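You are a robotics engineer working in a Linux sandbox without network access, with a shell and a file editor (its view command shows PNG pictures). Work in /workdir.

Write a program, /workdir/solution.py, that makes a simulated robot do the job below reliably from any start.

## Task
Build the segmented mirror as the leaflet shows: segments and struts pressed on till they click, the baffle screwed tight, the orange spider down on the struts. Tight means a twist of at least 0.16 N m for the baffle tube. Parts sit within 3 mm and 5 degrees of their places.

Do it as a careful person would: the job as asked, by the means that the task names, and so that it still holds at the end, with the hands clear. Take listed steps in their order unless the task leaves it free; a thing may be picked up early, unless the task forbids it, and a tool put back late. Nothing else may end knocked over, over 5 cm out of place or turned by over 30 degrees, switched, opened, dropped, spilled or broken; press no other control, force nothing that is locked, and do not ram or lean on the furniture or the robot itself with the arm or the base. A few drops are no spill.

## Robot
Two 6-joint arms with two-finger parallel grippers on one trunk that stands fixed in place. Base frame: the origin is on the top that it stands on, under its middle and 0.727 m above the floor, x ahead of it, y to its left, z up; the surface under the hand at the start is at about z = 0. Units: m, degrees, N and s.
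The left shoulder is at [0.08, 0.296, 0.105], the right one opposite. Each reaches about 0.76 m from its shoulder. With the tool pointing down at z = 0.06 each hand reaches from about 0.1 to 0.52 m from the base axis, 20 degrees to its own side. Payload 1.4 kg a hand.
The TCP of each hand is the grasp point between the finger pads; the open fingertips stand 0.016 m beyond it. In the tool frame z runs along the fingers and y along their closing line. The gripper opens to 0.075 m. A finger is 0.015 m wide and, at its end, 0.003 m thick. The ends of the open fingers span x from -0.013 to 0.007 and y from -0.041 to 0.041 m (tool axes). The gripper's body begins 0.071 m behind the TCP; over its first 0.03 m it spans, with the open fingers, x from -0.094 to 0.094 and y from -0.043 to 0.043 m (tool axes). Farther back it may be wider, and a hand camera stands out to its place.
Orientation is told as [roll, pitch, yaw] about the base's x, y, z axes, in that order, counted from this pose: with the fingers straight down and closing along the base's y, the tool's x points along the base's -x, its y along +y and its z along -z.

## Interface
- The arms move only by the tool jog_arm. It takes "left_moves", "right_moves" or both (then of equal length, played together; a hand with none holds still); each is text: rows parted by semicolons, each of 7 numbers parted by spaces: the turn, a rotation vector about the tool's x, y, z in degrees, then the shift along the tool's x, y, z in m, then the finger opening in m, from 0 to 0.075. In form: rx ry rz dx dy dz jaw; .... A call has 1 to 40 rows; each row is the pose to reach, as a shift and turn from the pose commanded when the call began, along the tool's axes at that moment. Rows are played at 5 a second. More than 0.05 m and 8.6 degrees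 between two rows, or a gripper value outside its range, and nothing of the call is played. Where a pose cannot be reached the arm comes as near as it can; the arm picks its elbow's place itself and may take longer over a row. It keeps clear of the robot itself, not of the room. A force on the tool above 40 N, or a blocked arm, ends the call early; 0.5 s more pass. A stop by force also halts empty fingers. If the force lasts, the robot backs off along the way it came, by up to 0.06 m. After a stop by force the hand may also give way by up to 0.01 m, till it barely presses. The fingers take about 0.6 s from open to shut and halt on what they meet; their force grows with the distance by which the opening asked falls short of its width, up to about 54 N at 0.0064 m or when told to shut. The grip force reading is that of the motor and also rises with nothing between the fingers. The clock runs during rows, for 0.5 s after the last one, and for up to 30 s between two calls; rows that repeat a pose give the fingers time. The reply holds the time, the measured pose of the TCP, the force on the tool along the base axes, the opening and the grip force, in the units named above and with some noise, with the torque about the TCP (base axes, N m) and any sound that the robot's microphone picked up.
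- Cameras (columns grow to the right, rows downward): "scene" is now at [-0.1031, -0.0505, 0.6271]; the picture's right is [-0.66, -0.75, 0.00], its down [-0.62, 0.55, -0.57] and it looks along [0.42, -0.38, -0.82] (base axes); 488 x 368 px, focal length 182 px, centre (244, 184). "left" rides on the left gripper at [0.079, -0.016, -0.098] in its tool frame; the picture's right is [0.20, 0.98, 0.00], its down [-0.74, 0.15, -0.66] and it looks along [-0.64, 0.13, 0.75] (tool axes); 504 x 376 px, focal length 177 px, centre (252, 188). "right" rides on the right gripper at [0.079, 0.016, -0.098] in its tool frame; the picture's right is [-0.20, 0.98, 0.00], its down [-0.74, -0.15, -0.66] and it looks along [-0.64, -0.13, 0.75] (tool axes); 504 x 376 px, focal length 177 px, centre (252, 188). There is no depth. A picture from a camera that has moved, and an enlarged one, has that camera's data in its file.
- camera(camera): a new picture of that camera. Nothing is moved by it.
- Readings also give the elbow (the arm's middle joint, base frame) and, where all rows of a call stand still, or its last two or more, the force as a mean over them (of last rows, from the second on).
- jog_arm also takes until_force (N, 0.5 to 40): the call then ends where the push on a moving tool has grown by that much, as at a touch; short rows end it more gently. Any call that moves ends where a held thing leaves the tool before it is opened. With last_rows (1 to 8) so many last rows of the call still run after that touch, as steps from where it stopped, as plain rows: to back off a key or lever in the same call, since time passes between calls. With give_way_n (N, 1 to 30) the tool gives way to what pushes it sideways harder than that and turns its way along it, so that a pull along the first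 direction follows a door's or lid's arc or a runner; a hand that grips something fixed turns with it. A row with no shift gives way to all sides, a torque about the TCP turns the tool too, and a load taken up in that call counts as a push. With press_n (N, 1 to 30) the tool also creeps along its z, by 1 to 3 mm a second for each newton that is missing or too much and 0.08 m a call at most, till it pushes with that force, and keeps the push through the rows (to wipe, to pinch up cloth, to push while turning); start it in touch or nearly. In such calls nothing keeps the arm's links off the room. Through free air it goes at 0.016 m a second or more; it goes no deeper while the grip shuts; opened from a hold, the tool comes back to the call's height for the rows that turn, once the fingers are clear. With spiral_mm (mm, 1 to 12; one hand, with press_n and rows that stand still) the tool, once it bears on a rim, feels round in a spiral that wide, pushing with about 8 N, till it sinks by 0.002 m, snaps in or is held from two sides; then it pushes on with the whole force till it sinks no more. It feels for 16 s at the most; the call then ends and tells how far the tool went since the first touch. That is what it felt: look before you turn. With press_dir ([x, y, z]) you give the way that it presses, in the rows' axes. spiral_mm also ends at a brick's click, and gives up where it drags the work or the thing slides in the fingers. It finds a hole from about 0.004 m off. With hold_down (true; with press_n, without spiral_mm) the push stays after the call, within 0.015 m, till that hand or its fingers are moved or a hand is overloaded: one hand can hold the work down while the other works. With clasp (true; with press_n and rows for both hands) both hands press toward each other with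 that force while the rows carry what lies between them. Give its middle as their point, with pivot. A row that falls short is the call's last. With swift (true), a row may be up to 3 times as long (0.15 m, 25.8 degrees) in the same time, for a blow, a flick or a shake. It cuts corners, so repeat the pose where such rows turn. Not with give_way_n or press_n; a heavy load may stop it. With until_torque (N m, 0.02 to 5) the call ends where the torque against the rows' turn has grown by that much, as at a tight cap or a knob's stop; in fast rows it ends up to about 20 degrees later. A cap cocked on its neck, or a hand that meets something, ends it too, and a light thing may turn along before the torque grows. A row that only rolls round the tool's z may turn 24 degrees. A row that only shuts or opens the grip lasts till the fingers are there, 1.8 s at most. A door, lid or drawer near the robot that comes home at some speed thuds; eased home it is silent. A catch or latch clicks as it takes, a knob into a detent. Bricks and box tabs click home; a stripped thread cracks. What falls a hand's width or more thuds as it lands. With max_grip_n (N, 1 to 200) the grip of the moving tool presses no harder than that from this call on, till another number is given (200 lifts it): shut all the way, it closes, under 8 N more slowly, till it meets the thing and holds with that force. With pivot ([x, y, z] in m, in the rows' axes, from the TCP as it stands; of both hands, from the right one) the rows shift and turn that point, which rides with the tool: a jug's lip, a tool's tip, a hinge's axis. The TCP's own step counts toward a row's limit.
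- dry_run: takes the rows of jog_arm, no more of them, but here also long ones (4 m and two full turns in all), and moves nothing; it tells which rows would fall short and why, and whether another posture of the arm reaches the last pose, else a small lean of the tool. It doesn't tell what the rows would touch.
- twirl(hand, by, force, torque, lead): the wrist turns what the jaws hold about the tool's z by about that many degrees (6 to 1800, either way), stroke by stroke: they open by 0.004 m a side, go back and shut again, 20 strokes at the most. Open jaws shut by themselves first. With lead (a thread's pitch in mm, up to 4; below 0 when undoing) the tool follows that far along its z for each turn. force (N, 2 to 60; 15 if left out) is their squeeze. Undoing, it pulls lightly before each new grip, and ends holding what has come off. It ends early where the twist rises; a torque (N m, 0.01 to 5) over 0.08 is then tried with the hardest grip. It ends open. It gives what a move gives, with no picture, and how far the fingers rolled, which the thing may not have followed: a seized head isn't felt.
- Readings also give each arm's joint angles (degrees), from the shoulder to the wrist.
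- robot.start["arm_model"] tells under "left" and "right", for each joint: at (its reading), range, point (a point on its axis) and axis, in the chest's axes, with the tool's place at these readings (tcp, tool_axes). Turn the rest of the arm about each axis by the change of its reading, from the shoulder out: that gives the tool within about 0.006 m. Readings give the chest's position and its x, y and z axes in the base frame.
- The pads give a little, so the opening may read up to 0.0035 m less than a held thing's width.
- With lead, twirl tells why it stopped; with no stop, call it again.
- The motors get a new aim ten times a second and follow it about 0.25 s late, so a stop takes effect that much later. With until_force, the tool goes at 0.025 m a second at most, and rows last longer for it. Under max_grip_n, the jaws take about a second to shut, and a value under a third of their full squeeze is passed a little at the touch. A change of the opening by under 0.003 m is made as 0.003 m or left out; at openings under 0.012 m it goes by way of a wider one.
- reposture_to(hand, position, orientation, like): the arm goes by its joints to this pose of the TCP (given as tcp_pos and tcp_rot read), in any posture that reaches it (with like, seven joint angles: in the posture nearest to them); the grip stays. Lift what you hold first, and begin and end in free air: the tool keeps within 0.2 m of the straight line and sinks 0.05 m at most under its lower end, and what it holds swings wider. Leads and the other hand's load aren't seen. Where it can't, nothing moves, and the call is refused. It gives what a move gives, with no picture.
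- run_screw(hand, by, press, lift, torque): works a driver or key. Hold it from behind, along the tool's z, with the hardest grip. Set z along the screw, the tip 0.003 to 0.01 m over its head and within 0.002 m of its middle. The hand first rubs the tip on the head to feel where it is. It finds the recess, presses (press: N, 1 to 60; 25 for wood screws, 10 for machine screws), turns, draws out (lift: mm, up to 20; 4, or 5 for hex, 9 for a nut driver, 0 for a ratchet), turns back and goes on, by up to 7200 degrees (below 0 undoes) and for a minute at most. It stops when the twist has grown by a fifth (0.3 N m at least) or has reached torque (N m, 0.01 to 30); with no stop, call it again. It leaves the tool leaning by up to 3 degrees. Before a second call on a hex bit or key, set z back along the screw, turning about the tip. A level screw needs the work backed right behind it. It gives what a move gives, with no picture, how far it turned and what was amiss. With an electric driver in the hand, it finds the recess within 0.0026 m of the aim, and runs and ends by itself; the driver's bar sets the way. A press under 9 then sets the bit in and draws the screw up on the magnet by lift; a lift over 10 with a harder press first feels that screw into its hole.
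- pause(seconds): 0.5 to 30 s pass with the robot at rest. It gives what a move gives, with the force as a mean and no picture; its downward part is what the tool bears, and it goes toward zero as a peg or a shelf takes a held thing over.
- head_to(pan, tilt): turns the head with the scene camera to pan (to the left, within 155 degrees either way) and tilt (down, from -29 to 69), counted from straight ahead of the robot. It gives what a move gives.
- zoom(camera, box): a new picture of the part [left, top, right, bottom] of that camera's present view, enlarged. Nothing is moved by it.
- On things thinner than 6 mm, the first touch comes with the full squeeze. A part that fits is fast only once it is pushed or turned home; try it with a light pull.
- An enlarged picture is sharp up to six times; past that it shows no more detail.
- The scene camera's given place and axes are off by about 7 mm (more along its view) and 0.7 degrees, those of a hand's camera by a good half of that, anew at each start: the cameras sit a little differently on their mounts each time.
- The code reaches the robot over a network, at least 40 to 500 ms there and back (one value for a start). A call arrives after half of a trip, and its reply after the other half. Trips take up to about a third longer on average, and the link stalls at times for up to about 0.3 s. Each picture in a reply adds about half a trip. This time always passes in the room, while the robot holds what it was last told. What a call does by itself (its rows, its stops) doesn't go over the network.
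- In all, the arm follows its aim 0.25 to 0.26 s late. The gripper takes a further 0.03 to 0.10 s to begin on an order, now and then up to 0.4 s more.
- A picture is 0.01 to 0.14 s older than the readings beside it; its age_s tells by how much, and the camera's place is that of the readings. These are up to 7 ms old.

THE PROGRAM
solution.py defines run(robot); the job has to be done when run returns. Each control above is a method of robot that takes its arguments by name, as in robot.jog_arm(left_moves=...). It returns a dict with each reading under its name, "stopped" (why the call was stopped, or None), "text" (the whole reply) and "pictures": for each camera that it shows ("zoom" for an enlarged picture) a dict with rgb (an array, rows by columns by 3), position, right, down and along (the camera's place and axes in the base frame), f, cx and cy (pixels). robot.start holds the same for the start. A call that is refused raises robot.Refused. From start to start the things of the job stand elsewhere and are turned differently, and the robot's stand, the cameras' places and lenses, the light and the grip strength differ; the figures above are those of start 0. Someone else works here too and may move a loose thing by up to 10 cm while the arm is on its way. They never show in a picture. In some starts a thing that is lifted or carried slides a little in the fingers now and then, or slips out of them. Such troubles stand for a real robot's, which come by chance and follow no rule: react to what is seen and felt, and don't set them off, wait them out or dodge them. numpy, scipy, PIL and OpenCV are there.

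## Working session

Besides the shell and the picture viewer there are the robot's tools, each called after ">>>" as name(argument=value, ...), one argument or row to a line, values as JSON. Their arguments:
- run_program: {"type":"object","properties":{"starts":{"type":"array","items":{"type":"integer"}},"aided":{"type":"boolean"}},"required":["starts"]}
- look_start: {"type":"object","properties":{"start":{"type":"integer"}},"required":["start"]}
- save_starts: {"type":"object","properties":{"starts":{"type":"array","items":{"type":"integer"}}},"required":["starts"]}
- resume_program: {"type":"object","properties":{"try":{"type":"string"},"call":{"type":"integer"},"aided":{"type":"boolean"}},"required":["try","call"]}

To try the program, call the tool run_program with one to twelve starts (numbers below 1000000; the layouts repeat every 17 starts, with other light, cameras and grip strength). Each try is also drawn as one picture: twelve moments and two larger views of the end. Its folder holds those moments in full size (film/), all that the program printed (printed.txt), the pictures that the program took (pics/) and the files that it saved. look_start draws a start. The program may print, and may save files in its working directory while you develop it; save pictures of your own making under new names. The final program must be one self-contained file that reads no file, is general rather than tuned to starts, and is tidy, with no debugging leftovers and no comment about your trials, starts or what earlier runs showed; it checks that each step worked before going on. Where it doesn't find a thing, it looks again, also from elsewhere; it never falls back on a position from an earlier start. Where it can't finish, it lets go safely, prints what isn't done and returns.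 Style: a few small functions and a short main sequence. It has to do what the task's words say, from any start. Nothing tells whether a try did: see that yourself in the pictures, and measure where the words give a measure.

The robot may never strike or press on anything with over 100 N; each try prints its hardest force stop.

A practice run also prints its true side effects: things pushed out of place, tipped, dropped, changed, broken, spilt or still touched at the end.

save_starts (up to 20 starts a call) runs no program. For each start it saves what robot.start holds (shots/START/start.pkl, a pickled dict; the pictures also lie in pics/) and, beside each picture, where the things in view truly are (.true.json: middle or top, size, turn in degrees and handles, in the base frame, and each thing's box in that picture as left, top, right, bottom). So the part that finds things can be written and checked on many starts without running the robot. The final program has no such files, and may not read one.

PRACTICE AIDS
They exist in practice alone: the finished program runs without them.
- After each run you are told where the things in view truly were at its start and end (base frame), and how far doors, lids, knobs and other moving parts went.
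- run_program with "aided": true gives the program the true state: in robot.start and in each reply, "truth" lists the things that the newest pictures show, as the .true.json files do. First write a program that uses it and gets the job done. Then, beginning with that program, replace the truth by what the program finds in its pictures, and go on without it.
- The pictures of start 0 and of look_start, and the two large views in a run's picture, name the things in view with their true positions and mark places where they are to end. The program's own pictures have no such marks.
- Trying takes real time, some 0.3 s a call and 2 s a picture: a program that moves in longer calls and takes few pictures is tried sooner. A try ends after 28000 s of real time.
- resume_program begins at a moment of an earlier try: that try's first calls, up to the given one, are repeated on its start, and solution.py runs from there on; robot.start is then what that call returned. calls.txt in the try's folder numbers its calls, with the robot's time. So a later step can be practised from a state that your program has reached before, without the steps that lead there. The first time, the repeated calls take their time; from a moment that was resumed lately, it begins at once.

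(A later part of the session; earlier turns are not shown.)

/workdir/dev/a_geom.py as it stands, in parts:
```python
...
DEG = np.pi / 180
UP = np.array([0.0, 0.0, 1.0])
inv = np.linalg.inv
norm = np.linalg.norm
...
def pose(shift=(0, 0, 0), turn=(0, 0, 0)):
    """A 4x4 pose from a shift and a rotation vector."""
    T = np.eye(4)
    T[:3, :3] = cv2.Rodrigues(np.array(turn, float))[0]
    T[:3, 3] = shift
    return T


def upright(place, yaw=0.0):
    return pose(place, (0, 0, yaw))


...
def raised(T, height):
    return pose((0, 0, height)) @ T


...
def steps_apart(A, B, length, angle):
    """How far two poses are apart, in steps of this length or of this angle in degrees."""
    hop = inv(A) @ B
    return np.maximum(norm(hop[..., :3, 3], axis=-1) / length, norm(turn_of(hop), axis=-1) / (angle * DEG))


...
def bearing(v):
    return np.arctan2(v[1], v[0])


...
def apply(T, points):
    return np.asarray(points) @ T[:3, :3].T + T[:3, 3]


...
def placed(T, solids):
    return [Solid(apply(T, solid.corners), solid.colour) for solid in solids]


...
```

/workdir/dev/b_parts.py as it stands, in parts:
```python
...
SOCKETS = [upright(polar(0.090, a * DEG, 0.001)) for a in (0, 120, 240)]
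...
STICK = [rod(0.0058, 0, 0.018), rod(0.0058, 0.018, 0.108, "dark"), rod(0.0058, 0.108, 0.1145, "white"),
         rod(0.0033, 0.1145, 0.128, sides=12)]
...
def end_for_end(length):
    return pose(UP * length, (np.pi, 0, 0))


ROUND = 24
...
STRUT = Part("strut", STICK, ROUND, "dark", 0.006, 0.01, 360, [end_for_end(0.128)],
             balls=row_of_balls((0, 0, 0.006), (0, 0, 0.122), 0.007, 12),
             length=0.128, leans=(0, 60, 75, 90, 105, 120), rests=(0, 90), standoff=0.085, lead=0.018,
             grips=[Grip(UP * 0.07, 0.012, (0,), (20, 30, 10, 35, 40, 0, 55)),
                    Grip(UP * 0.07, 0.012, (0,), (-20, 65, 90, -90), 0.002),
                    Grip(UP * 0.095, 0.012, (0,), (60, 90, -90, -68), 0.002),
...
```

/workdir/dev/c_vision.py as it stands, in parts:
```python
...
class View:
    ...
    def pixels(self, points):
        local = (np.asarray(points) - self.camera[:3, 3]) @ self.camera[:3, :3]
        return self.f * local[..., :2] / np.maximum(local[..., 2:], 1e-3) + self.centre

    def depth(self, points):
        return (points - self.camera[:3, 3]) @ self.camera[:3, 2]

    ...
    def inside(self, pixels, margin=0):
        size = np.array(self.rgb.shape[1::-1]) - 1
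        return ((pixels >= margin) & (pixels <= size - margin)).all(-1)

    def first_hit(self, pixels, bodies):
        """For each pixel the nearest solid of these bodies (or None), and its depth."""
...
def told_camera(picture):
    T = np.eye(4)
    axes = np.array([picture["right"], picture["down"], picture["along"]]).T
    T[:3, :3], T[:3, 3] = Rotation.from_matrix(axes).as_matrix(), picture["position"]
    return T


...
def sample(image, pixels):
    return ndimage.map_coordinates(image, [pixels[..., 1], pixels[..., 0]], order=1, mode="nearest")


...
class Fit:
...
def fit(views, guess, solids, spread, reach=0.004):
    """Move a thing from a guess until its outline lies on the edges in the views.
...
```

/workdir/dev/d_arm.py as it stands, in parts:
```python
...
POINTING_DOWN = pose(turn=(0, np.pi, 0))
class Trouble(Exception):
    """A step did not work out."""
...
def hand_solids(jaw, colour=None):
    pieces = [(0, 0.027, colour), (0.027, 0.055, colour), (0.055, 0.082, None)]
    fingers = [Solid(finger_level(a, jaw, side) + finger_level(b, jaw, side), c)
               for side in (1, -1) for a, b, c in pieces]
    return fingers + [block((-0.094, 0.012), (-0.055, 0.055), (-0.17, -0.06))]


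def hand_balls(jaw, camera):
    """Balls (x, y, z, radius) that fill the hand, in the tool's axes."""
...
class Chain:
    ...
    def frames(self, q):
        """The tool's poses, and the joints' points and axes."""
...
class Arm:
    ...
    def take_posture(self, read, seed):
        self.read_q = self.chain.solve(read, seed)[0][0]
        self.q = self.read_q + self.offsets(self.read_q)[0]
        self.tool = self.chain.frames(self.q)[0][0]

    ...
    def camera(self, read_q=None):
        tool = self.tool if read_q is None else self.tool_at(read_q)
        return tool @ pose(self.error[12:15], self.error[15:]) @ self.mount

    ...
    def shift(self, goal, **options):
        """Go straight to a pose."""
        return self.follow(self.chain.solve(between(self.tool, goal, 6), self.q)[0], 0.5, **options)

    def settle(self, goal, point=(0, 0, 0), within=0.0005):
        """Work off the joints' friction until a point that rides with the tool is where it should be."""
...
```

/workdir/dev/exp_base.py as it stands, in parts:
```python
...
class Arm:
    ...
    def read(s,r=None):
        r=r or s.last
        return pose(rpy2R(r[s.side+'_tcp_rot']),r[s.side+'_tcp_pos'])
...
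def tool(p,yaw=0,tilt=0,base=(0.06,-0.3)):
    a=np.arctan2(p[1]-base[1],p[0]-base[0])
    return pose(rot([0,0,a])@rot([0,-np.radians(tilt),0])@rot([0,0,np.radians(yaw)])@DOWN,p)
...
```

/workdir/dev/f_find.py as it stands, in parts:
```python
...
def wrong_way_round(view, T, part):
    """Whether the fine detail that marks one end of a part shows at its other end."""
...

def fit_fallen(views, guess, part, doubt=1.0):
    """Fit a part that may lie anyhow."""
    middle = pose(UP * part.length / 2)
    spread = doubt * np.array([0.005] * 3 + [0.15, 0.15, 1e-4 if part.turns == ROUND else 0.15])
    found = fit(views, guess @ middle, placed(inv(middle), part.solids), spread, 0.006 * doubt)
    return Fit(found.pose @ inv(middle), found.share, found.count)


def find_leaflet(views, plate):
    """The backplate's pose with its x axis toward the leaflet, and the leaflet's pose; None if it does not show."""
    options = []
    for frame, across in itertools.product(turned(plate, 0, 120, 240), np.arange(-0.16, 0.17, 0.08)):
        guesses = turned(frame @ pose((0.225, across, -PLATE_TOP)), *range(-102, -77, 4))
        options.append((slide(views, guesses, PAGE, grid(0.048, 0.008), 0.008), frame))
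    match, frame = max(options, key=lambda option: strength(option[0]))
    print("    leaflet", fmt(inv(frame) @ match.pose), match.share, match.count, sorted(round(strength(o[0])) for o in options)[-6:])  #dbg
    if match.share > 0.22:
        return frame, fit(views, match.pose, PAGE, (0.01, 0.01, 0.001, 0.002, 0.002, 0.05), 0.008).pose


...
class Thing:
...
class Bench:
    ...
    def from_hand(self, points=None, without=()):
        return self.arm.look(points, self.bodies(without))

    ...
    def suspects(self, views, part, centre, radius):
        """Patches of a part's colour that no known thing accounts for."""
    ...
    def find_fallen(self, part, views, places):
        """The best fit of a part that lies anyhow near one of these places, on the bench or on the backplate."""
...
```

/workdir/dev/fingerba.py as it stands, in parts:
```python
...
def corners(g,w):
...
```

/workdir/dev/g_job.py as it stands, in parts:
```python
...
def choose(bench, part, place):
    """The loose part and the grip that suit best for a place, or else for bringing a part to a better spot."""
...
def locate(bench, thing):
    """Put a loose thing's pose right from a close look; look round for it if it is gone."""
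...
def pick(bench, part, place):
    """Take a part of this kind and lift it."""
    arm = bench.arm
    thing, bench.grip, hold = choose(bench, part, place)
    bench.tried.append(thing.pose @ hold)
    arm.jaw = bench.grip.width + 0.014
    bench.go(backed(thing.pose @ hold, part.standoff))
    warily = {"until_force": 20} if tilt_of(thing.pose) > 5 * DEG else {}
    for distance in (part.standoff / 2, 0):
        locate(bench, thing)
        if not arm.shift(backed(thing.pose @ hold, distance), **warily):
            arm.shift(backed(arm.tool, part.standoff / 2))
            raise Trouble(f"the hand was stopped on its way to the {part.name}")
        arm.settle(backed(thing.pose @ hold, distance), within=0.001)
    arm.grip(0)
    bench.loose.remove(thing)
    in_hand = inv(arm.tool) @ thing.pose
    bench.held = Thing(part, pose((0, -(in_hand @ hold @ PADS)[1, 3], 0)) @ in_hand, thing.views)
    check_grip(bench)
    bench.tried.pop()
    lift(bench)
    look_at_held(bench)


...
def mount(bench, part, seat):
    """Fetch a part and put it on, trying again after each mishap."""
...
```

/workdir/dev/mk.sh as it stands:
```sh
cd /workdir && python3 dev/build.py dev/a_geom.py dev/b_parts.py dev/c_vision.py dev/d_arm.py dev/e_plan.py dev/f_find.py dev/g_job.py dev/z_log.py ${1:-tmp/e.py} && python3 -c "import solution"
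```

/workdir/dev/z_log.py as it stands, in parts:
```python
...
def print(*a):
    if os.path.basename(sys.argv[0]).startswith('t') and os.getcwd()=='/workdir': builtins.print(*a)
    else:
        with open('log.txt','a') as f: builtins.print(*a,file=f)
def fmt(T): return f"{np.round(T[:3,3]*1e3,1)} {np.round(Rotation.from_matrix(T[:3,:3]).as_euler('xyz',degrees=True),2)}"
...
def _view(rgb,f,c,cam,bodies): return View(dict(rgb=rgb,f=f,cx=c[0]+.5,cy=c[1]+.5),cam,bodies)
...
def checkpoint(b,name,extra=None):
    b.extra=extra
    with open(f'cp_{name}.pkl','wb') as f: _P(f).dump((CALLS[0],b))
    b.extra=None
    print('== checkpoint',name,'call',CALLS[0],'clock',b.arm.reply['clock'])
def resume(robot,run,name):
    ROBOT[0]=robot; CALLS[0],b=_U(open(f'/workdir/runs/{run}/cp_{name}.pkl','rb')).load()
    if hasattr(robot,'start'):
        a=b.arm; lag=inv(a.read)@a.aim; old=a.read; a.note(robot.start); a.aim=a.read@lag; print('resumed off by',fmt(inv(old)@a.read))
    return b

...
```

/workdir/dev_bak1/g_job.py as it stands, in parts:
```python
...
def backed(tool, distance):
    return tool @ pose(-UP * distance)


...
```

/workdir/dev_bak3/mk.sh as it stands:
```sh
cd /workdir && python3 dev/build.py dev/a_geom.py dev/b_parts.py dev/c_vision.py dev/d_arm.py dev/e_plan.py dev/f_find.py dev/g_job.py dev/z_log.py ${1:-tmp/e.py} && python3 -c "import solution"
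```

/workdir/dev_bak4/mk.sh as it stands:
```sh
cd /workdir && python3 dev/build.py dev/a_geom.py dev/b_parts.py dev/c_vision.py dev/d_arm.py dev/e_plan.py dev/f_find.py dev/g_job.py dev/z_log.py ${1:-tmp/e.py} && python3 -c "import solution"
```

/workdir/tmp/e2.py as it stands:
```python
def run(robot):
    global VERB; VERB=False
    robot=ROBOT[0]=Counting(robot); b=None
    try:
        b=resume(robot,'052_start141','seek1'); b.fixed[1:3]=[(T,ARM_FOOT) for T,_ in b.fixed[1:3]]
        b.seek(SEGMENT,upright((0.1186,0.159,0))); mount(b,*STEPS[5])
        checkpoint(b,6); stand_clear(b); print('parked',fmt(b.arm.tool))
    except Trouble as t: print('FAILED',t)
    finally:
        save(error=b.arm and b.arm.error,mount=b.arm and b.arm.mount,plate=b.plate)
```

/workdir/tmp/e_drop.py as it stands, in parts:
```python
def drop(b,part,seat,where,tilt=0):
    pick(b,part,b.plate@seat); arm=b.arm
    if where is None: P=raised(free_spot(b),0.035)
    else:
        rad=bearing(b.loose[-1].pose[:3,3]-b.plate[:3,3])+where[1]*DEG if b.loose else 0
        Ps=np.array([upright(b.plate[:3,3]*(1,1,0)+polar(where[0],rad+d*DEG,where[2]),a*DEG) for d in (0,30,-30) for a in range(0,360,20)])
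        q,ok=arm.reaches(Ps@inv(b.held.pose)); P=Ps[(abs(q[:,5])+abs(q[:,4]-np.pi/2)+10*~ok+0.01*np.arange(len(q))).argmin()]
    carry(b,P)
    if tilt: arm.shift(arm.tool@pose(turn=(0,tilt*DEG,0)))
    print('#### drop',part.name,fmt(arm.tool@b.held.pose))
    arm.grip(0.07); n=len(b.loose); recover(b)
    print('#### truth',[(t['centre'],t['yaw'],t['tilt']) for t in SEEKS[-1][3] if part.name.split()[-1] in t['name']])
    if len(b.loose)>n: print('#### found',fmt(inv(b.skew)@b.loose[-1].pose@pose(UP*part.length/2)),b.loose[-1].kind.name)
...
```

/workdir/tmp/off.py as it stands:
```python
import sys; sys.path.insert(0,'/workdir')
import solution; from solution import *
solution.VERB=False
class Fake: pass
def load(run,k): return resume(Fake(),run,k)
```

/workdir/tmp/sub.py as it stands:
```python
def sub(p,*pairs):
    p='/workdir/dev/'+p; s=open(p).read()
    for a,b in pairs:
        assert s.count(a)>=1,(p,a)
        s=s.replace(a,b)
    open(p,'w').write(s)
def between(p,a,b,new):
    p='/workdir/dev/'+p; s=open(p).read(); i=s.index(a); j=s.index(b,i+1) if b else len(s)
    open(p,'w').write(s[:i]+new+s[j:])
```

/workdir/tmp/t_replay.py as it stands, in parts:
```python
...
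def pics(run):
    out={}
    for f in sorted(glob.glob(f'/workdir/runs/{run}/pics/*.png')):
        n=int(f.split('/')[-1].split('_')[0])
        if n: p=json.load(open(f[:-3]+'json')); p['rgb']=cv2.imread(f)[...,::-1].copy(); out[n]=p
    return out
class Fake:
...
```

View /workdir/tmp/a.png

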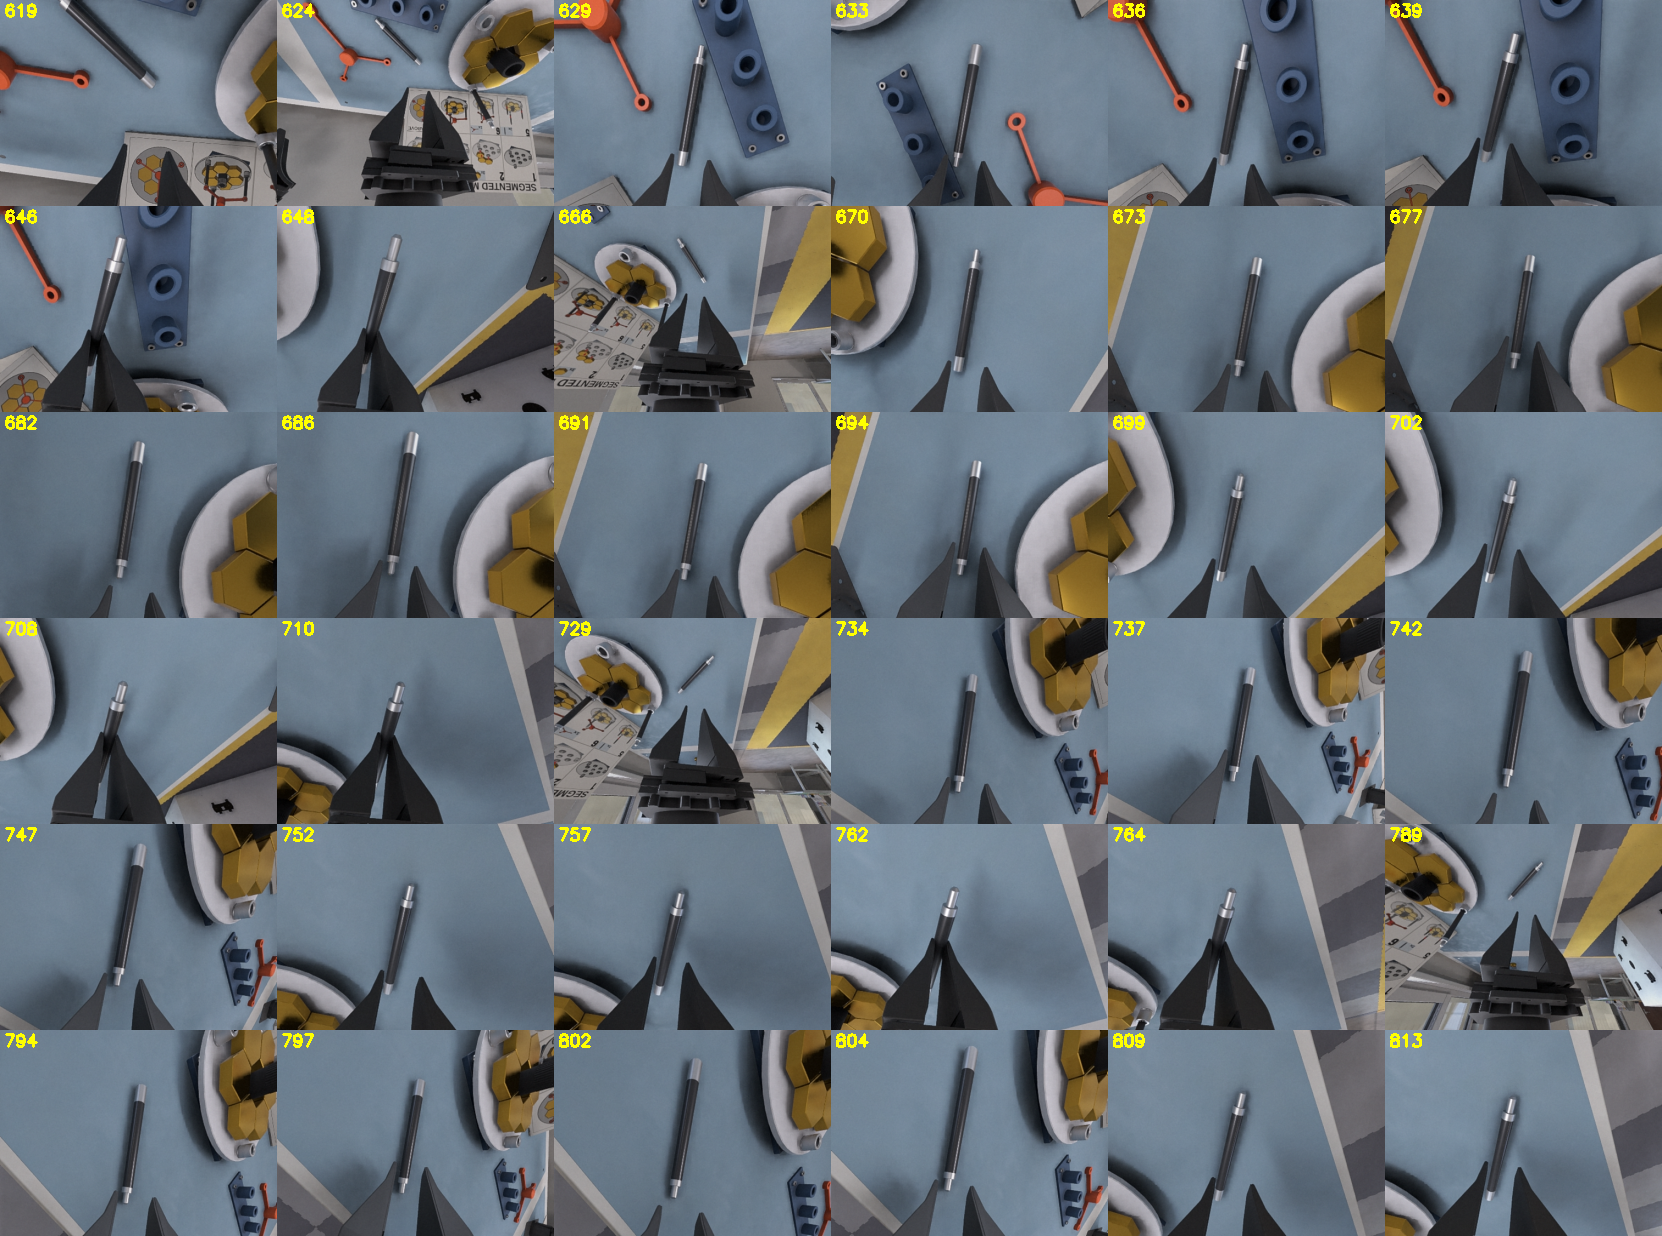

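```bash
cd /workdir && cat > tmp/t_502d.py <<'EOF'
import sys; sys.path.insert(0,'/workdir/tmp')
from t_replay import *
import os
b=resume(Fake(),'055_start502','x'); P=pics('055_start502'); arm=b.arm
b.built=b.built[:-4]; b.held=None; arm.jaw=0.022; arm.width=0.022
for v in b.scene,: pass
Q=[]; solution.photograph=lambda *a,**k:P[Q.pop(0)]
def go(n): arm.take_posture(told_camera(P[n])@inv(arm.told_mount),arm.read_q); Q.append(n)
views=[]
for n in (664,666,668): go(n); views.append(b.from_hand()); print(np.round(arm.q/DEG))
pts=b.suspects(views,STRUT,np.array([0.25,0.4,0]),0.16); print(pts)
f=b.find_fallen(STRUT,views,pts); print(fmt(f.pose))
b.loose.append(Thing(STRUT,f.pose,tuple(views))); arm.read=arm.aim=arm.chain.frames(arm.read_q)[0][0]
for n in (670,673,677):
    t,g,hold=choose(b,STRUT,b.plate@SOCKETS[2]); go(n)
    try: locate(b,t)
    except Trouble as e: print(e)
    print(n,fmt(t.pose),fmt(t.pose@pose(UP*0.128)))
    H=t.pose@hold; c=np.vstack([s.corners for s in hand_solids(0.026)]); print('lowest finger',apply(H,c)[:,2].min(), 'tool vs hold',fmt(inv(H)@arm.tool))
go(668); arm.read=arm.aim=arm.chain.frames(arm.read_q)[0][0]
os.chdir('runs/055_start502'); solution.CALLS[0]=612; checkpoint(b,9)
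EOF
python3 tmp/t_502d.py | cut -c1-200; sed -n 606,622p runs/055_start502/calls.txt | tr '\n' ' '
```

```text
[ -8. -13. 105.  83.  99.  63.]
[-12. -16. 107.  79.  90.   0.]
[-14. -13. 105.  83.  82. -62.]
[array([0.254, 0.312, 0.   ]), array([0.306, 0.3  , 0.   ]), array([0.294, 0.376, 0.   ]), array([0.286, 0.26 , 0.   ])]
    fallen [292.7 272.9  11.2] [  -2.44   72.13 -119.63] 0.32 37.99999999305552 True [0.45, 0.32, 0.4]
    fallen [294.1 275.7   8.4] [ 176.6    72.43 -119.74] 0.33 41.999999989770046 True [0.39, 0.34, 0.38]
    fallen [290.2 264.6   9.3] [ 178.83   73.71 -109.42] 0.43 54.99999998540218 True [0.36, 0.31, 0.34]
    fallen [288.4 265.1  14.3] [  -2.26   66.27 -119.31] 0.45 55.99999999306365 True [0.48, 0.41, 0.42]
    fallen [288.9 265.6  13.2] [ 177.14   65.46 -119.07] 0.45 58.99999999055451 True [0.4, 0.42, 0.42]
    fallen [288.6 259.8  11.6] [  -0.58   73.68 -108.9 ] 0.49 57.999999989326334 True [0.42, 0.32, 0.37]
    fallen [271.8 343.8   4.1] [-178.52   89.91   57.9 ] 0.82 136.9999999394524 True [0.7, 0.72, 0.79]
    fallen [271.8 343.8   4.1] [-178.52   89.91   57.9 ] 0.82 136.9999999394524 True [0.7, 0.72, 0.79]
    fallen [271.8 343.8   4.1] [-178.52   89.91   57.9 ] 0.82 136.99999993945247 True [0.7, 0.72, 0.79]
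    fallen [273.1 345.7   4.1] [-177.88   89.75 -121.61] 0.83 134.99999993372006 True [0.67, 0.68, 0.8]
    fallen [273.1 345.7   4.1] [-177.88   89.75 -121.61] 0.83 134.99999993372006 True [0.67, 0.68, 0.8]
    fallen [273.1 345.7   4.1] [-177.88   89.75 -121.61] 0.83 134.99999993372015 True [0.67, 0.68, 0.8]
[237.6 292.4   4.4] [-177.88   89.75 -121.61]
  choose strut [237.6 292.4   4.4] [-177.88   89.75 -121.61] tilt 65 score -3.53
    locate [ 0.7  0.3 -1.3] [-0.19 -0.68  0.  ] 0.88 112.9999999869498 0.73
    ends 0.7273629 1.6664515
the strut lies the other way round
670 [307.3 398.2   4.7] [178.76  89.57  55.22] [236.5 291.5   3.8] [178.76  89.57  55.22]
lowest finger -0.004279555835049114 tool vs hold [ 91.6 -44.8 -30.8] [  40.64   45.9  -161.31]
  choose strut [307.3 398.2   4.7] [178.76  89.57  55.22] tilt 55 score -0.69
    locate [-4.2  2.7  1.9] [1.34 2.44 0.06] 0.96 123.99999997726412 0.67
    ends 2.6268163 1.0209266
673 [308.4 395.1   8.9] [179.92  87.13  55.05] [235.3 290.2   2.5] [179.92  87.13  55.05]
lowest finger -0.008194246828668213 tool vs hold [  4.5   1.  -84.7] [ 0.48 -3.17 -0.71]
  choose strut [308.4 395.1   8.9] [179.92  87.13  55.05] tilt 55 score -0.61
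    locate [-0.5 -1.   0. ] [-0.4  -0.12 -0.01] 1.0 111.99999997880263 0.65
    ends 3.0207179 1.1451865
677 [307.5 395.7   9.4] [179.72  87.25  55.25] [235.2 290.3   3.3] [179.72  87.25  55.25]
lowest finger -0.007301607259733434 tool vs hold [  0.2   1.1 -42. ] [-0.01  0.48  0.2 ]
606 1140.1 s jog_arm 607 1142.6 s jog_arm 608 1143.1 s camera 609 1147.0 s jog_arm 610 1147.4 s camera 611 1151.5 s jog_arm 612 1152.0 s camera 613 1187.5 s jog_arm 614 1188.0 s zoom 615 1189.6 s jog_arm 616 1198.8 s jog_arm 617 1199.4 s zoom 618 1202.8 s jog_arm 619 1204.2 s jog_arm 620 1204.6 s zoom 621 1208.0 s jog_arm 622 1210.1 s jog_arm 
```

```bash
cd /workdir && cat >> tmp/t_502d.py <<'EOF'
for k,s in enumerate(hand_solids(0.026)): w=apply(H,s.corners); print(k,np.round(s.corners[w[:,2].argmin()]*1e3),round(w[:,2].min()*1e3,1))
print(fmt(H@POINTING_DOWN), H[2,:3])
bl=hand_balls(0.026,arm.mount[:3,3]); z=apply(H,bl[:,:3])[:,2]-bl[:,3]; print(np.round(bl[z.argsort()[:4]]*1e3),np.sort(z)[:4])
EOF
python3 tmp/t_502d.py | tail -13; grep -l "choose strut.*tilt \(55\|65\|60\|40\)" runs/*/log.txt
```

```text
the strut lies the other way round
670 [307.3 398.2   4.7] [178.76  89.57  55.22] [236.5 291.5   3.8] [178.76  89.57  55.22]
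lowest finger -0.004279555835049114 tool vs hold [ 91.6 -44.8 -30.8] [  40.64   45.9  -161.31]
  choose strut [307.3 398.2   4.7] [178.76  89.57  55.22] tilt 55 score -0.69
    locate [-4.2  2.7  1.9] [1.34 2.44 0.06] 0.96 123.99999997726412 0.67
    ends 2.6268163 1.0209266
673 [308.4 395.1   8.9] [179.92  87.13  55.05] [235.3 290.2   2.5] [179.92  87.13  55.05]
lowest finger -0.008194246828668213 tool vs hold [  4.5   1.  -84.7] [ 0.48 -3.17 -0.71]
  choose strut [308.4 395.1   8.9] [179.92  87.13  55.05] tilt 55 score -0.61
    locate [-0.5 -1.   0. ] [-0.4  -0.12 -0.01] 1.0 111.99999997880263 0.65
    ends 3.0207179 1.1451865
677 [307.5 395.7   9.4] [179.72  87.25  55.25] [235.2 290.3   3.3] [179.72  87.25  55.25]
lowest finger -0.007301607259733434 tool vs hold [  0.2   1.1 -42. ] [-0.01  0.48  0.2 ]
runs/022_start2/log.txt
runs/024_start7/log.txt
runs/026_start14/log.txt
runs/026_start4/log.txt
runs/026_start7/log.txt
runs/043_start29/log.txt
runs/046_start116/log.txt
```

```bash
cd /workdir && sed -i 's/^os.chdir.*$//' tmp/t_502d.py && cat >> tmp/t_502d.py <<'EOF'
os.chdir('runs/055_start502'); solution.CALLS[0]=612; checkpoint(b,9)
EOF
python3 tmp/t_502d.py | tail -14; grep -n "choose strut\|trying again\|until\|stopped\|touch" runs/043_start29/log.txt | cut -c1-220 | head -40
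```

```text
677 [307.5 395.7   9.4] [179.72  87.25  55.25] [235.2 290.3   3.3] [179.72  87.25  55.25]
lowest finger -0.007301607259733434 tool vs hold [  0.2   1.1 -42. ] [-0.01  0.48  0.2 ]
0 [-7. 16. 14.] -2.0
1 [-30.  20. -13.] 3.8
2 [-54.  31. -41.] 8.1
3 [ -7. -13.  14.] 5.5
4 [-30. -14. -13.] 12.6
5 [-54. -15. -41.] 20.0
6 [-94.  55. -60.] -7.3
[263.1 325.6  16.9] [ -18.71   36.36 -135.09] [ 0.59279156 -0.25829711 -0.7628111 ]
[[ -6.  15.  12.   2.]
 [-13.  15.   4.   3.]
 [ -1.  15.  12.   2.]
 [-20.  16.  -5.   3.]] [-0.00198184 -0.00033638  0.0012322   0.00151477]
2:  choose strut [ 503.5 -395.6    6.1] [  0.13  -0.3  135.42] tilt 20 score 1.58
24:  choose strut [ 420.5 -540.8    5.9] [ -1.13  89.88 -29.05] tilt 120 score -7.53
50:  choose strut [ 441.3 -461.6    6.9] [-154.93   89.55  103.58] tilt 55 score -3.62
53:   . 812.8 tool [ 411.1 -551.7   25.7] [ 33.83  30.18 -82.91] F [ 0.4 -6.5 12.3] w 0.0251 0.1 ['stopped in row 2 (right hand): the force on the tool passed its limit at 40 N (the readings are from after the stop); the
54:   . 815.1 tool [ 411.4 -551.4   25.3] [ 33.53  30.28 -82.91] F [-0.7 -7.  14.5] w 0.025 0.0 ['stopped in row 2 (right hand): the force on the tool passed its limit at 40 N (the readings are from after the stop); the 
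55:   . 817.4 tool [ 411.2 -550.5   23.7] [ 33.22  29.89 -82.81] F [-1.6 -5.3 17. ] w 0.025 0.0 ['stopped in row 2 (right hand): the force on the tool passed its limit at 46 N (the readings are from after the stop); the 
56:   . 819.7 tool [ 411.1 -550.5   24.3] [ 33.13  30.18 -82.81] F [-3.1 -5.2 15.2] w 0.025 0.0 ['stopped in row 2 (right hand): the force on the tool passed its limit at 47 N (the readings are from after the stop); the 
57:   . 821.9 tool [ 416.8 -547.    26.8] [ 37.03  30.33 -80.27] F [ 2.2 -4.3 11.4] w 0.0173 0.2 ['stopped in row 1 (right hand): the force on the tool passed its limit at 40 N (the readings are from after the stop); the
58:the strut is not in the fingers; trying again
73:  choose strut [ 494.8 -471.     9.9] [-131.63   88.48  127.61] tilt 65 score -3.54
76:   . 888.8 tool [ 476.2 -543.9   20.3] [ 33.07  23.94 -86.85] F [ 4.3 -5.2  1.6] w 0.0107 50.0 ['stopped in row 1 (right hand): the force on the tool passed its limit at 40 N (the readings are from after the stop); th
100:  choose strut [ 443.  -502.3    1.8] [ 0.  0. -0.] tilt 20 score 1.6
128:  choose strut [ 539.1 -432.     8. ] [  0.22   0.3  135.38] tilt 20 score 1.59
150:  choose strut [ 419.7 -297.7   48.4] [-0.13  0.34 -0.  ] tilt 20 score 1.6
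176:  choose strut [ 574.2 -467.     9.2] [  0.27   0.15 135.36] tilt 30 score 1.45
198:  choose strut [ 496.8 -308.7    3.2] [ -0.22  89.52 -49.64] tilt 90 score -7.24
222:  choose strut [ 410.4 -418.8    7.2] [-81.34  89.05 175.74] tilt 55 score -3.22
249:  choose strut [ 488.2 -574.8    6.7] [129.41  88.9  -97.41] tilt -90 score -6.91
254:the strut cannot be made out in the fingers; trying again
258:the strut cannot be made out in the fingers; trying again
262:the strut cannot be made out in the fingers; trying again
266:the strut cannot be made out in the fingers; trying again
270:the strut cannot be made out in the fingers; trying again
274:the strut cannot be made out in the fingers; trying again
278:the strut cannot be made out in the fingers; trying again
282:the strut cannot be made out in the fingers; trying again
286:the strut cannot be made out in the fingers; trying again
290:the strut cannot be made out in the fingers; trying again
294:the strut cannot be made out in the fingers; trying again
298:the strut cannot be made out in the fingers; trying again
302:the strut cannot be made out in the fingers; trying again
306:the strut cannot be made out in the fingers; trying again
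```

```bash
cd /workdir && cat > tmp/p_l.py <<'EOF'
from sub import sub, between
between('f_find.py','def fit_fallen','def find_leaflet','''def fit_fallen(views, guess, part, doubt=1.0):
    """Fit a part that may lie anyhow; a round one that lies nearly level is taken to be quite so."""
    middle = pose(UP * part.length / 2)
    solids = placed(inv(middle), part.solids)
    spread = doubt * np.array([0.005] * 3 + [0.15, 0.15, 1e-4 if part.turns == ROUND else 0.15])
    found = fit(views, guess @ middle, solids, spread, 0.006 * doubt)
    if part.turns == ROUND and abs(found.pose[2, 2]) < 0.09:
        level = upright(found.pose[:3, 3], bearing(found.pose[:3, 2])) @ pose(turn=(0, 90 * DEG, 0))
        found = fit(views, level, solids, spread * (1, 1, 1, 1, 0, 0), 0.006 * doubt)
    return Fit(found.pose @ inv(middle), found.share, found.count)


''')
sub('g_job.py',
('''        if not arm.shift(backed(thing.pose @ hold, distance), **warily):
            arm.shift(backed(arm.tool, part.standoff / 2))
            raise Trouble(f"the hand was stopped on its way to the {part.name}")
        arm.settle(backed(thing.pose @ hold, distance), within=0.001)
''','''        goal = backed(thing.pose @ hold, distance)
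        if arm.shift(goal, **warily):
            arm.settle(goal, within=0.001)
        elif warily and steps_apart(arm.tool, goal, 0.007, 6) < 1:
            arm.shift(raised(arm.tool, 0.0015))
        else:
            arm.shift(backed(arm.tool, part.standoff / 2))
            raise Trouble(f"the hand was stopped on its way to the {part.name}")
'''))
EOF
cd tmp && python3 p_l.py && cd .. && sh dev/mk.sh && cat > tmp/t_502e.py <<'EOF'
import sys; sys.path.insert(0,'/workdir/tmp')
from t_replay import *
import builtins
b=resume(Fake(),'055_start502',9); P=pics('055_start502'); arm=b.arm; b.loose.pop(); solution.print=lambda *a:None
Q=[]; solution.photograph=lambda *a,**k:P[Q.pop(0)]
def go(n): arm.take_posture(told_camera(P[n])@inv(arm.told_mount),arm.read_q); Q.append(n)
out=[]
for seen,close,footfar in (((622,624,626),(629,633,636,639),(0,1,0,0)),((664,666,668),(670,673,677,682,686,691,694,699,702),(0,1,1,1,1,1,1,0,0)),((727,729,731),(734,737,742,747,752,757),(1,1,1,1,0,0)),((787,789,791),(794,797,802,804,809,813),(1,1,1,1,0,0))):
    views=[]; arm.width=0.022
    for n in seen: go(n); views.append(b.from_hand())
    c=arm.tool@pose(UP*0.16); pts=b.suspects(views,STRUT,c[:3,3],0.16); f=b.find_fallen(STRUT,views,pts); T=f.pose; arm.width=0.026
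    for n,ff in zip(close,footfar):
        go(n); v=b.from_hand(); T=fit_fallen([v],fit_fallen([v,*views],T,STRUT).pose,STRUT,0.2).pose
        top=v.pixels(apply(T,[(0,0,0),(0,0,0.128)])); 
        if (top[0,1]<top[1,1])!=bool(ff): T=T@end_for_end(0.128); T=fit_fallen([v],T,STRUT,0.4).pose
        W=fit_fallen([v],T@end_for_end(0.128),STRUT,0.4).pose
        solution.print=lambda *a:builtins.print(np.round(a[1:],2),end=' ')
        builtins.print(n,fmt(T),end=' '); builtins.print(wrong_way_round(v,T,STRUT),wrong_way_round(v,W,STRUT)); solution.print=lambda *a:None
        out.append(dict(n=n,rgb=P[n]['rgb'],f=v.f,centre=v.centre,camera=v.camera,tool=arm.tool,T=T,W=W))
pickle.dump(out,open('tmp/ends502.pkl','wb'))
EOF
time python3 tmp/t_502e.py | cut -c1-200; ls tmp/t*end* 
```

```text
629 [318.6  63.3   9. ] [167.31  90.     0.  ] [2.26 0.6 ] [0.49 1.26] False True
633 [320.   61.3  11.2] [168.01  90.     0.  ] [1.16 1.77] [1.53 1.06] True False
636 [320.7  61.4   6.5] [167.38  90.     0.  ] [0.8  1.03] [0.82 1.21] False True
639 [319.6  60.4   5.5] [167.54  90.     0.  ] [1.02 1.33] [2.28 0.8 ] True False
670 [305.4 396.3   7.8] [123.67  90.     0.  ] [3.53 0.5 ] [0.5  2.07] False True
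673 [308.1 395.2   7.7] [124.35  90.     0.  ] [2.9  0.54] [0.79 2.48] False True
677 [307.3 395.8   8. ] [124.03  90.     0.  ] [2.73 1.06] [1.24 2.69] False True
682 [308.  396.1   6.4] [124.18  90.     0.  ] [2.88 0.53] [0.7  2.26] False True
686 [306.7 394.7   8.1] [124.17  90.     0.  ] [3.12 0.62] [0.67 2.97] False True
691 [308.1 396.2   7. ] [124.18  90.     0.  ] [1.96 0.97] [0.91 1.77] False True
694 [307.3 395.7   7.9] [124.03  90.     0.  ] [2.88 1.13] [0.95 3.37] False True
699 [306.8 396.7   7. ] [123.68  90.     0.  ] [3.27 0.73] [1.14 2.22] False True
702 [306.8 396.2   7.1] [123.76  90.     0.  ] [3.95 0.71] [0.99 2.71] False True
734 [327.8 365.7   5.7] [-170.78   90.      0.  ] [1.99 0.85] [1.05 2.27] False True
737 [328.2 365.4   6. ] [-170.67   90.      0.  ] [1.46 0.81] [1.31 1.76] False True
742 [327.8 365.4   5.5] [-170.76   90.      0.  ] [1.22 0.69] [0.86 1.26] False True
747 [328.1 364.5   5.4] [-170.52   90.      0.  ] [1.06 0.93] [1.02 1.11] False False
752 [328.  364.3   7.3] [-169.8   90.     0. ] [2.05 0.44] [0.47 1.77] False True
757 [328.9 363.9   6.7] [-169.87   90.      0.  ] [2.1  0.79] [0.98 2.05] False True
794 [317.5 403.7   5.9] [-179.39   90.      0.  ] [2.07 0.89] [1.21 2.17] False True
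797 [317.9 402.8   6. ] [-179.18   90.      0.  ] [1.35 1.03] [1.12 1.29] False True
802 [317.4 403.1   5.7] [-179.25   90.      0.  ] [1.03 0.99] [0.93 0.9 ] False False
804 [318.2 402.7   5.9] [-179.07   90.      0.  ] [1.11 0.86] [0.92 1.06] False False
809 [318.2 402.4   7.9] [-178.44   90.      0.  ] [2.22 0.4 ] [0.58 1.52] False True
813 [318.7 403.    7.3] [-178.57   90.      0.  ] [1.34 0.91] [1.14 1.21] False True
tmp/t_ends.py
real	4m2.574s
user	3m53.301s
sys	0m9.482s
```

```bash
cd /workdir && cat > tmp/t_e2.py <<'EOF'
from off import *
import builtins
D=pickle.load(open('tmp/ends502.pkl','rb'))
def flat(v,T,z,r):
    c=apply(T,np.outer(z,UP)); side=np.cross(T[:3,2],c-v.camera[:3,3]); side/=norm(side,axis=1)[:,None]
    return np.stack([np.stack([sample(ch,v.pixels(c+s*r*side)) for ch in v.channels],-1) for s in (1,-1)])
def score(v,T):
    z=np.arange(0.002,0.0101,0.001); a,b=flat(v,T,z,0.0046),flat(v,T,z,0.0072)
    return np.median(norm(a-b,axis=-1),axis=1)
def grad(v,T,fine,pts):
    p=apply(T,pts); px=v.pixels(p); sunk=v.depth(p)-v.first_hit(px,[(T,STICK),*v.bodies])[1]; sh=v.inside(px,3)&(sunk<0.003)
    return np.median(sample(fine,px[sh]))+1e-4
for d in D:
    v=solution._view(d['rgb'],d['f'],d['centre'],d['camera'],[(d['tool'],hand_solids(0.026))]); T=d['T']; W=T@pose(UP*-0.002)@end_for_end(0.128)
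    r=[]
    for H in (T,d['W']):
        O=H@pose(UP*-0.002)@end_for_end(0.128); r.append((score(v,H).min(),score(v,O).min()))
    builtins.print(d['n'],np.round(r[0],1),np.round(r[1],1), 'BAD'*int(r[0][0]<r[0][1] or r[1][0]>r[1][1]))
EOF
python3 tmp/t_e2.py; head -30 tmp/t_ends.py | cut -c1-200
```

```text
629 [11.4 11.1] [10.7 16.1] 
633 [19.7  9.7] [ 9.3 19.4] 
636 [15.9 12.5] [12.7 16.3] 
639 [14.6 12.4] [12.8 14.7] 
670 [58.7  7.3] [ 7.8 57.2] 
673 [29.5  7. ] [ 7.4 28.2] 
677 [24.8  7.8] [ 7.  25.1] 
682 [47.4 12.7] [12.7 43.2] 
686 [43.3  8.9] [ 9.5 40.2] 
691 [26.9  9.3] [ 9.8 24.1] 
694 [24.4  6.7] [ 6.5 23.9] 
699 [58.9 22.5] [23.1 54.9] 
702 [47.8 21.8] [22.2 42.7] 
734 [35.9  7.3] [ 6.5 38.9] 
737 [47.1  8.9] [ 9.6 49.8] 
742 [33.6  9.4] [ 8.8 37. ] 
747 [34.3  8.6] [ 9.3 37.5] 
752 [34.5 20.8] [19.6 37. ] 
757 [13.9 22.9] [21.2 12.7] BAD
794 [24.2  5.4] [ 4.6 25.7] 
797 [27.3  4.7] [ 4.6 30.5] 
802 [25.1  6.6] [ 6.6 25.9] 
804 [30.1  8.9] [ 9.4 31.6] 
809 [44.1 22.9] [23.6 45.1] 
813 [20.  27.3] [26.5 16.8] BAD
import sys; sys.path.insert(0,'/workdir/tmp')
from off import *
import glob
out=[]
solution.print=lambda *a: out.append(a[1:])
res={}
for f in sorted(sum((glob.glob(f'runs/{r}_start*/log.pkl') for r in sys.argv[1:]),[])):
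    L=pickle.load(open(f,'rb'))
    for F in L.get('fits',[]):
        if len(F['views'])==1 and tuple(F['spread'])==(0.003,0.003,0.002,0.005,0.005,0.05) and F['share']>0.5 and isinstance(F['solids'],list) and len(F['solids'])==1:
            part=SEGMENT if F['solids'][0][1]=='gold' else BAFFLE
            v=L['views'][F['views'][0]]
            V=solution._view(v['rgb'],v['f'],v['centre'],v['camera'],[(v['tool'],hand_solids(v['width']))])
            w=wrong_way_round(V,F['pose'],part); res.setdefault((part.name,f.split('/')[1][:3]=='034'),[]).append((round(float(out[-1][1]),2),round(float(out[-1][0]),2),f.split('/')[1],F['views'][0]))
for k,v in res.items():
    v=sorted(x for x in v if x[0]==x[0]); print(k,len(v),'max wrong',v[-8:] if not k[1] else v); 
    if 'baffle' in k[0]: print('min right',sorted(v,key=lambda x:x[1])[:6])
```

```bash
cd /workdir && python3 - <<'EOF'
s=open('tmp/e_drop.py').read().replace("rad=bearing(b.loose[-1].pose[:3,3]-b.plate[:3,3])+where[1]*DEG if b.loose else 0","rad=bearing(arm.chain.base-b.plate[:3,3])+where[1]*DEG")
open('tmp/e_drop2.py','w').write(s)
open('tmp/e2.py','w').write("RESUME=('055_start502',9)\nCASES=[(9,'no',0),(10,(0.13,40,0.16),0)]\n"+s)
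EOF
sh dev/mk.sh tmp/e2.py
```

```text
(no output)
```

>>> resume_program(
  try="055_start502",
  call=612,
  aided=true,
)

```text
start 502: the program ran to its end; ended at 1926 s after 344 calls; force stops 1, the hardest at 40 N; side effects: none; picture: runs/057_start502/film.png
truly, at the start (base frame, m): secondary mirror spider middle [0.213, -0.093, 0.014], turned -162.0 degrees; mirror segment middle [0.323, 0.426, 0.008], turned 120.0 degrees; mirror segment middle [0.151, 0.229, 0.008], turned -150.0 degrees; mirror segment middle [0.437, 0.366, 0.008], turned 22.0 degrees; mirror segment middle [0.271, 0.293, 0.008], turned 23.0 degrees; mirror segment middle [0.498, 0.628, 0.008], turned 65.0 degrees; baffle tube middle [0.058, 0.142, 0.028], turned -129.0 degrees; carbon strut middle [0.237, 0.124, 0.069], turned -135.0 degrees; carbon strut middle [0.202, 0.088, 0.069], turned -135.0 degrees; carbon strut middle [0.166, 0.053, 0.069], turned -135.0 degrees; leaflet middle [0.569, 0.097, 0.133], turned -127.0 degrees
truly, at the end (base frame, m): secondary mirror spider middle [0.398, 0.211, 0.159], turned -135.0 degrees; mirror segment middle [0.345, 0.19, 0.04], turned 45.0 degrees; mirror segment middle [0.419, 0.263, 0.04], turned -74.0 degrees; mirror segment middle [0.395, 0.176, 0.04], turned -15.0 degrees; mirror segment middle [0.368, 0.277, 0.04], turned 105.0 degrees; mirror segment middle [0.432, 0.213, 0.04], turned 45.0 degrees; mirror segment middle [0.332, 0.24, 0.04], turned -75.0 degrees; baffle tube middle [0.382, 0.226, 0.056], turned -89.0 degrees; carbon strut middle [0.445, 0.163, 0.094], turned -105.0 degrees; carbon strut middle [0.405, 0.313, 0.094], turned -75.0 degrees; carbon strut middle [0.295, 0.203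, 0.094], turned -35.0 degrees; leaflet middle [0.569, 0.097, 0.133], turned -127.0 degrees; computer board middle [-0.093, -0.122, 0.02], turned -140.0 degrees
```

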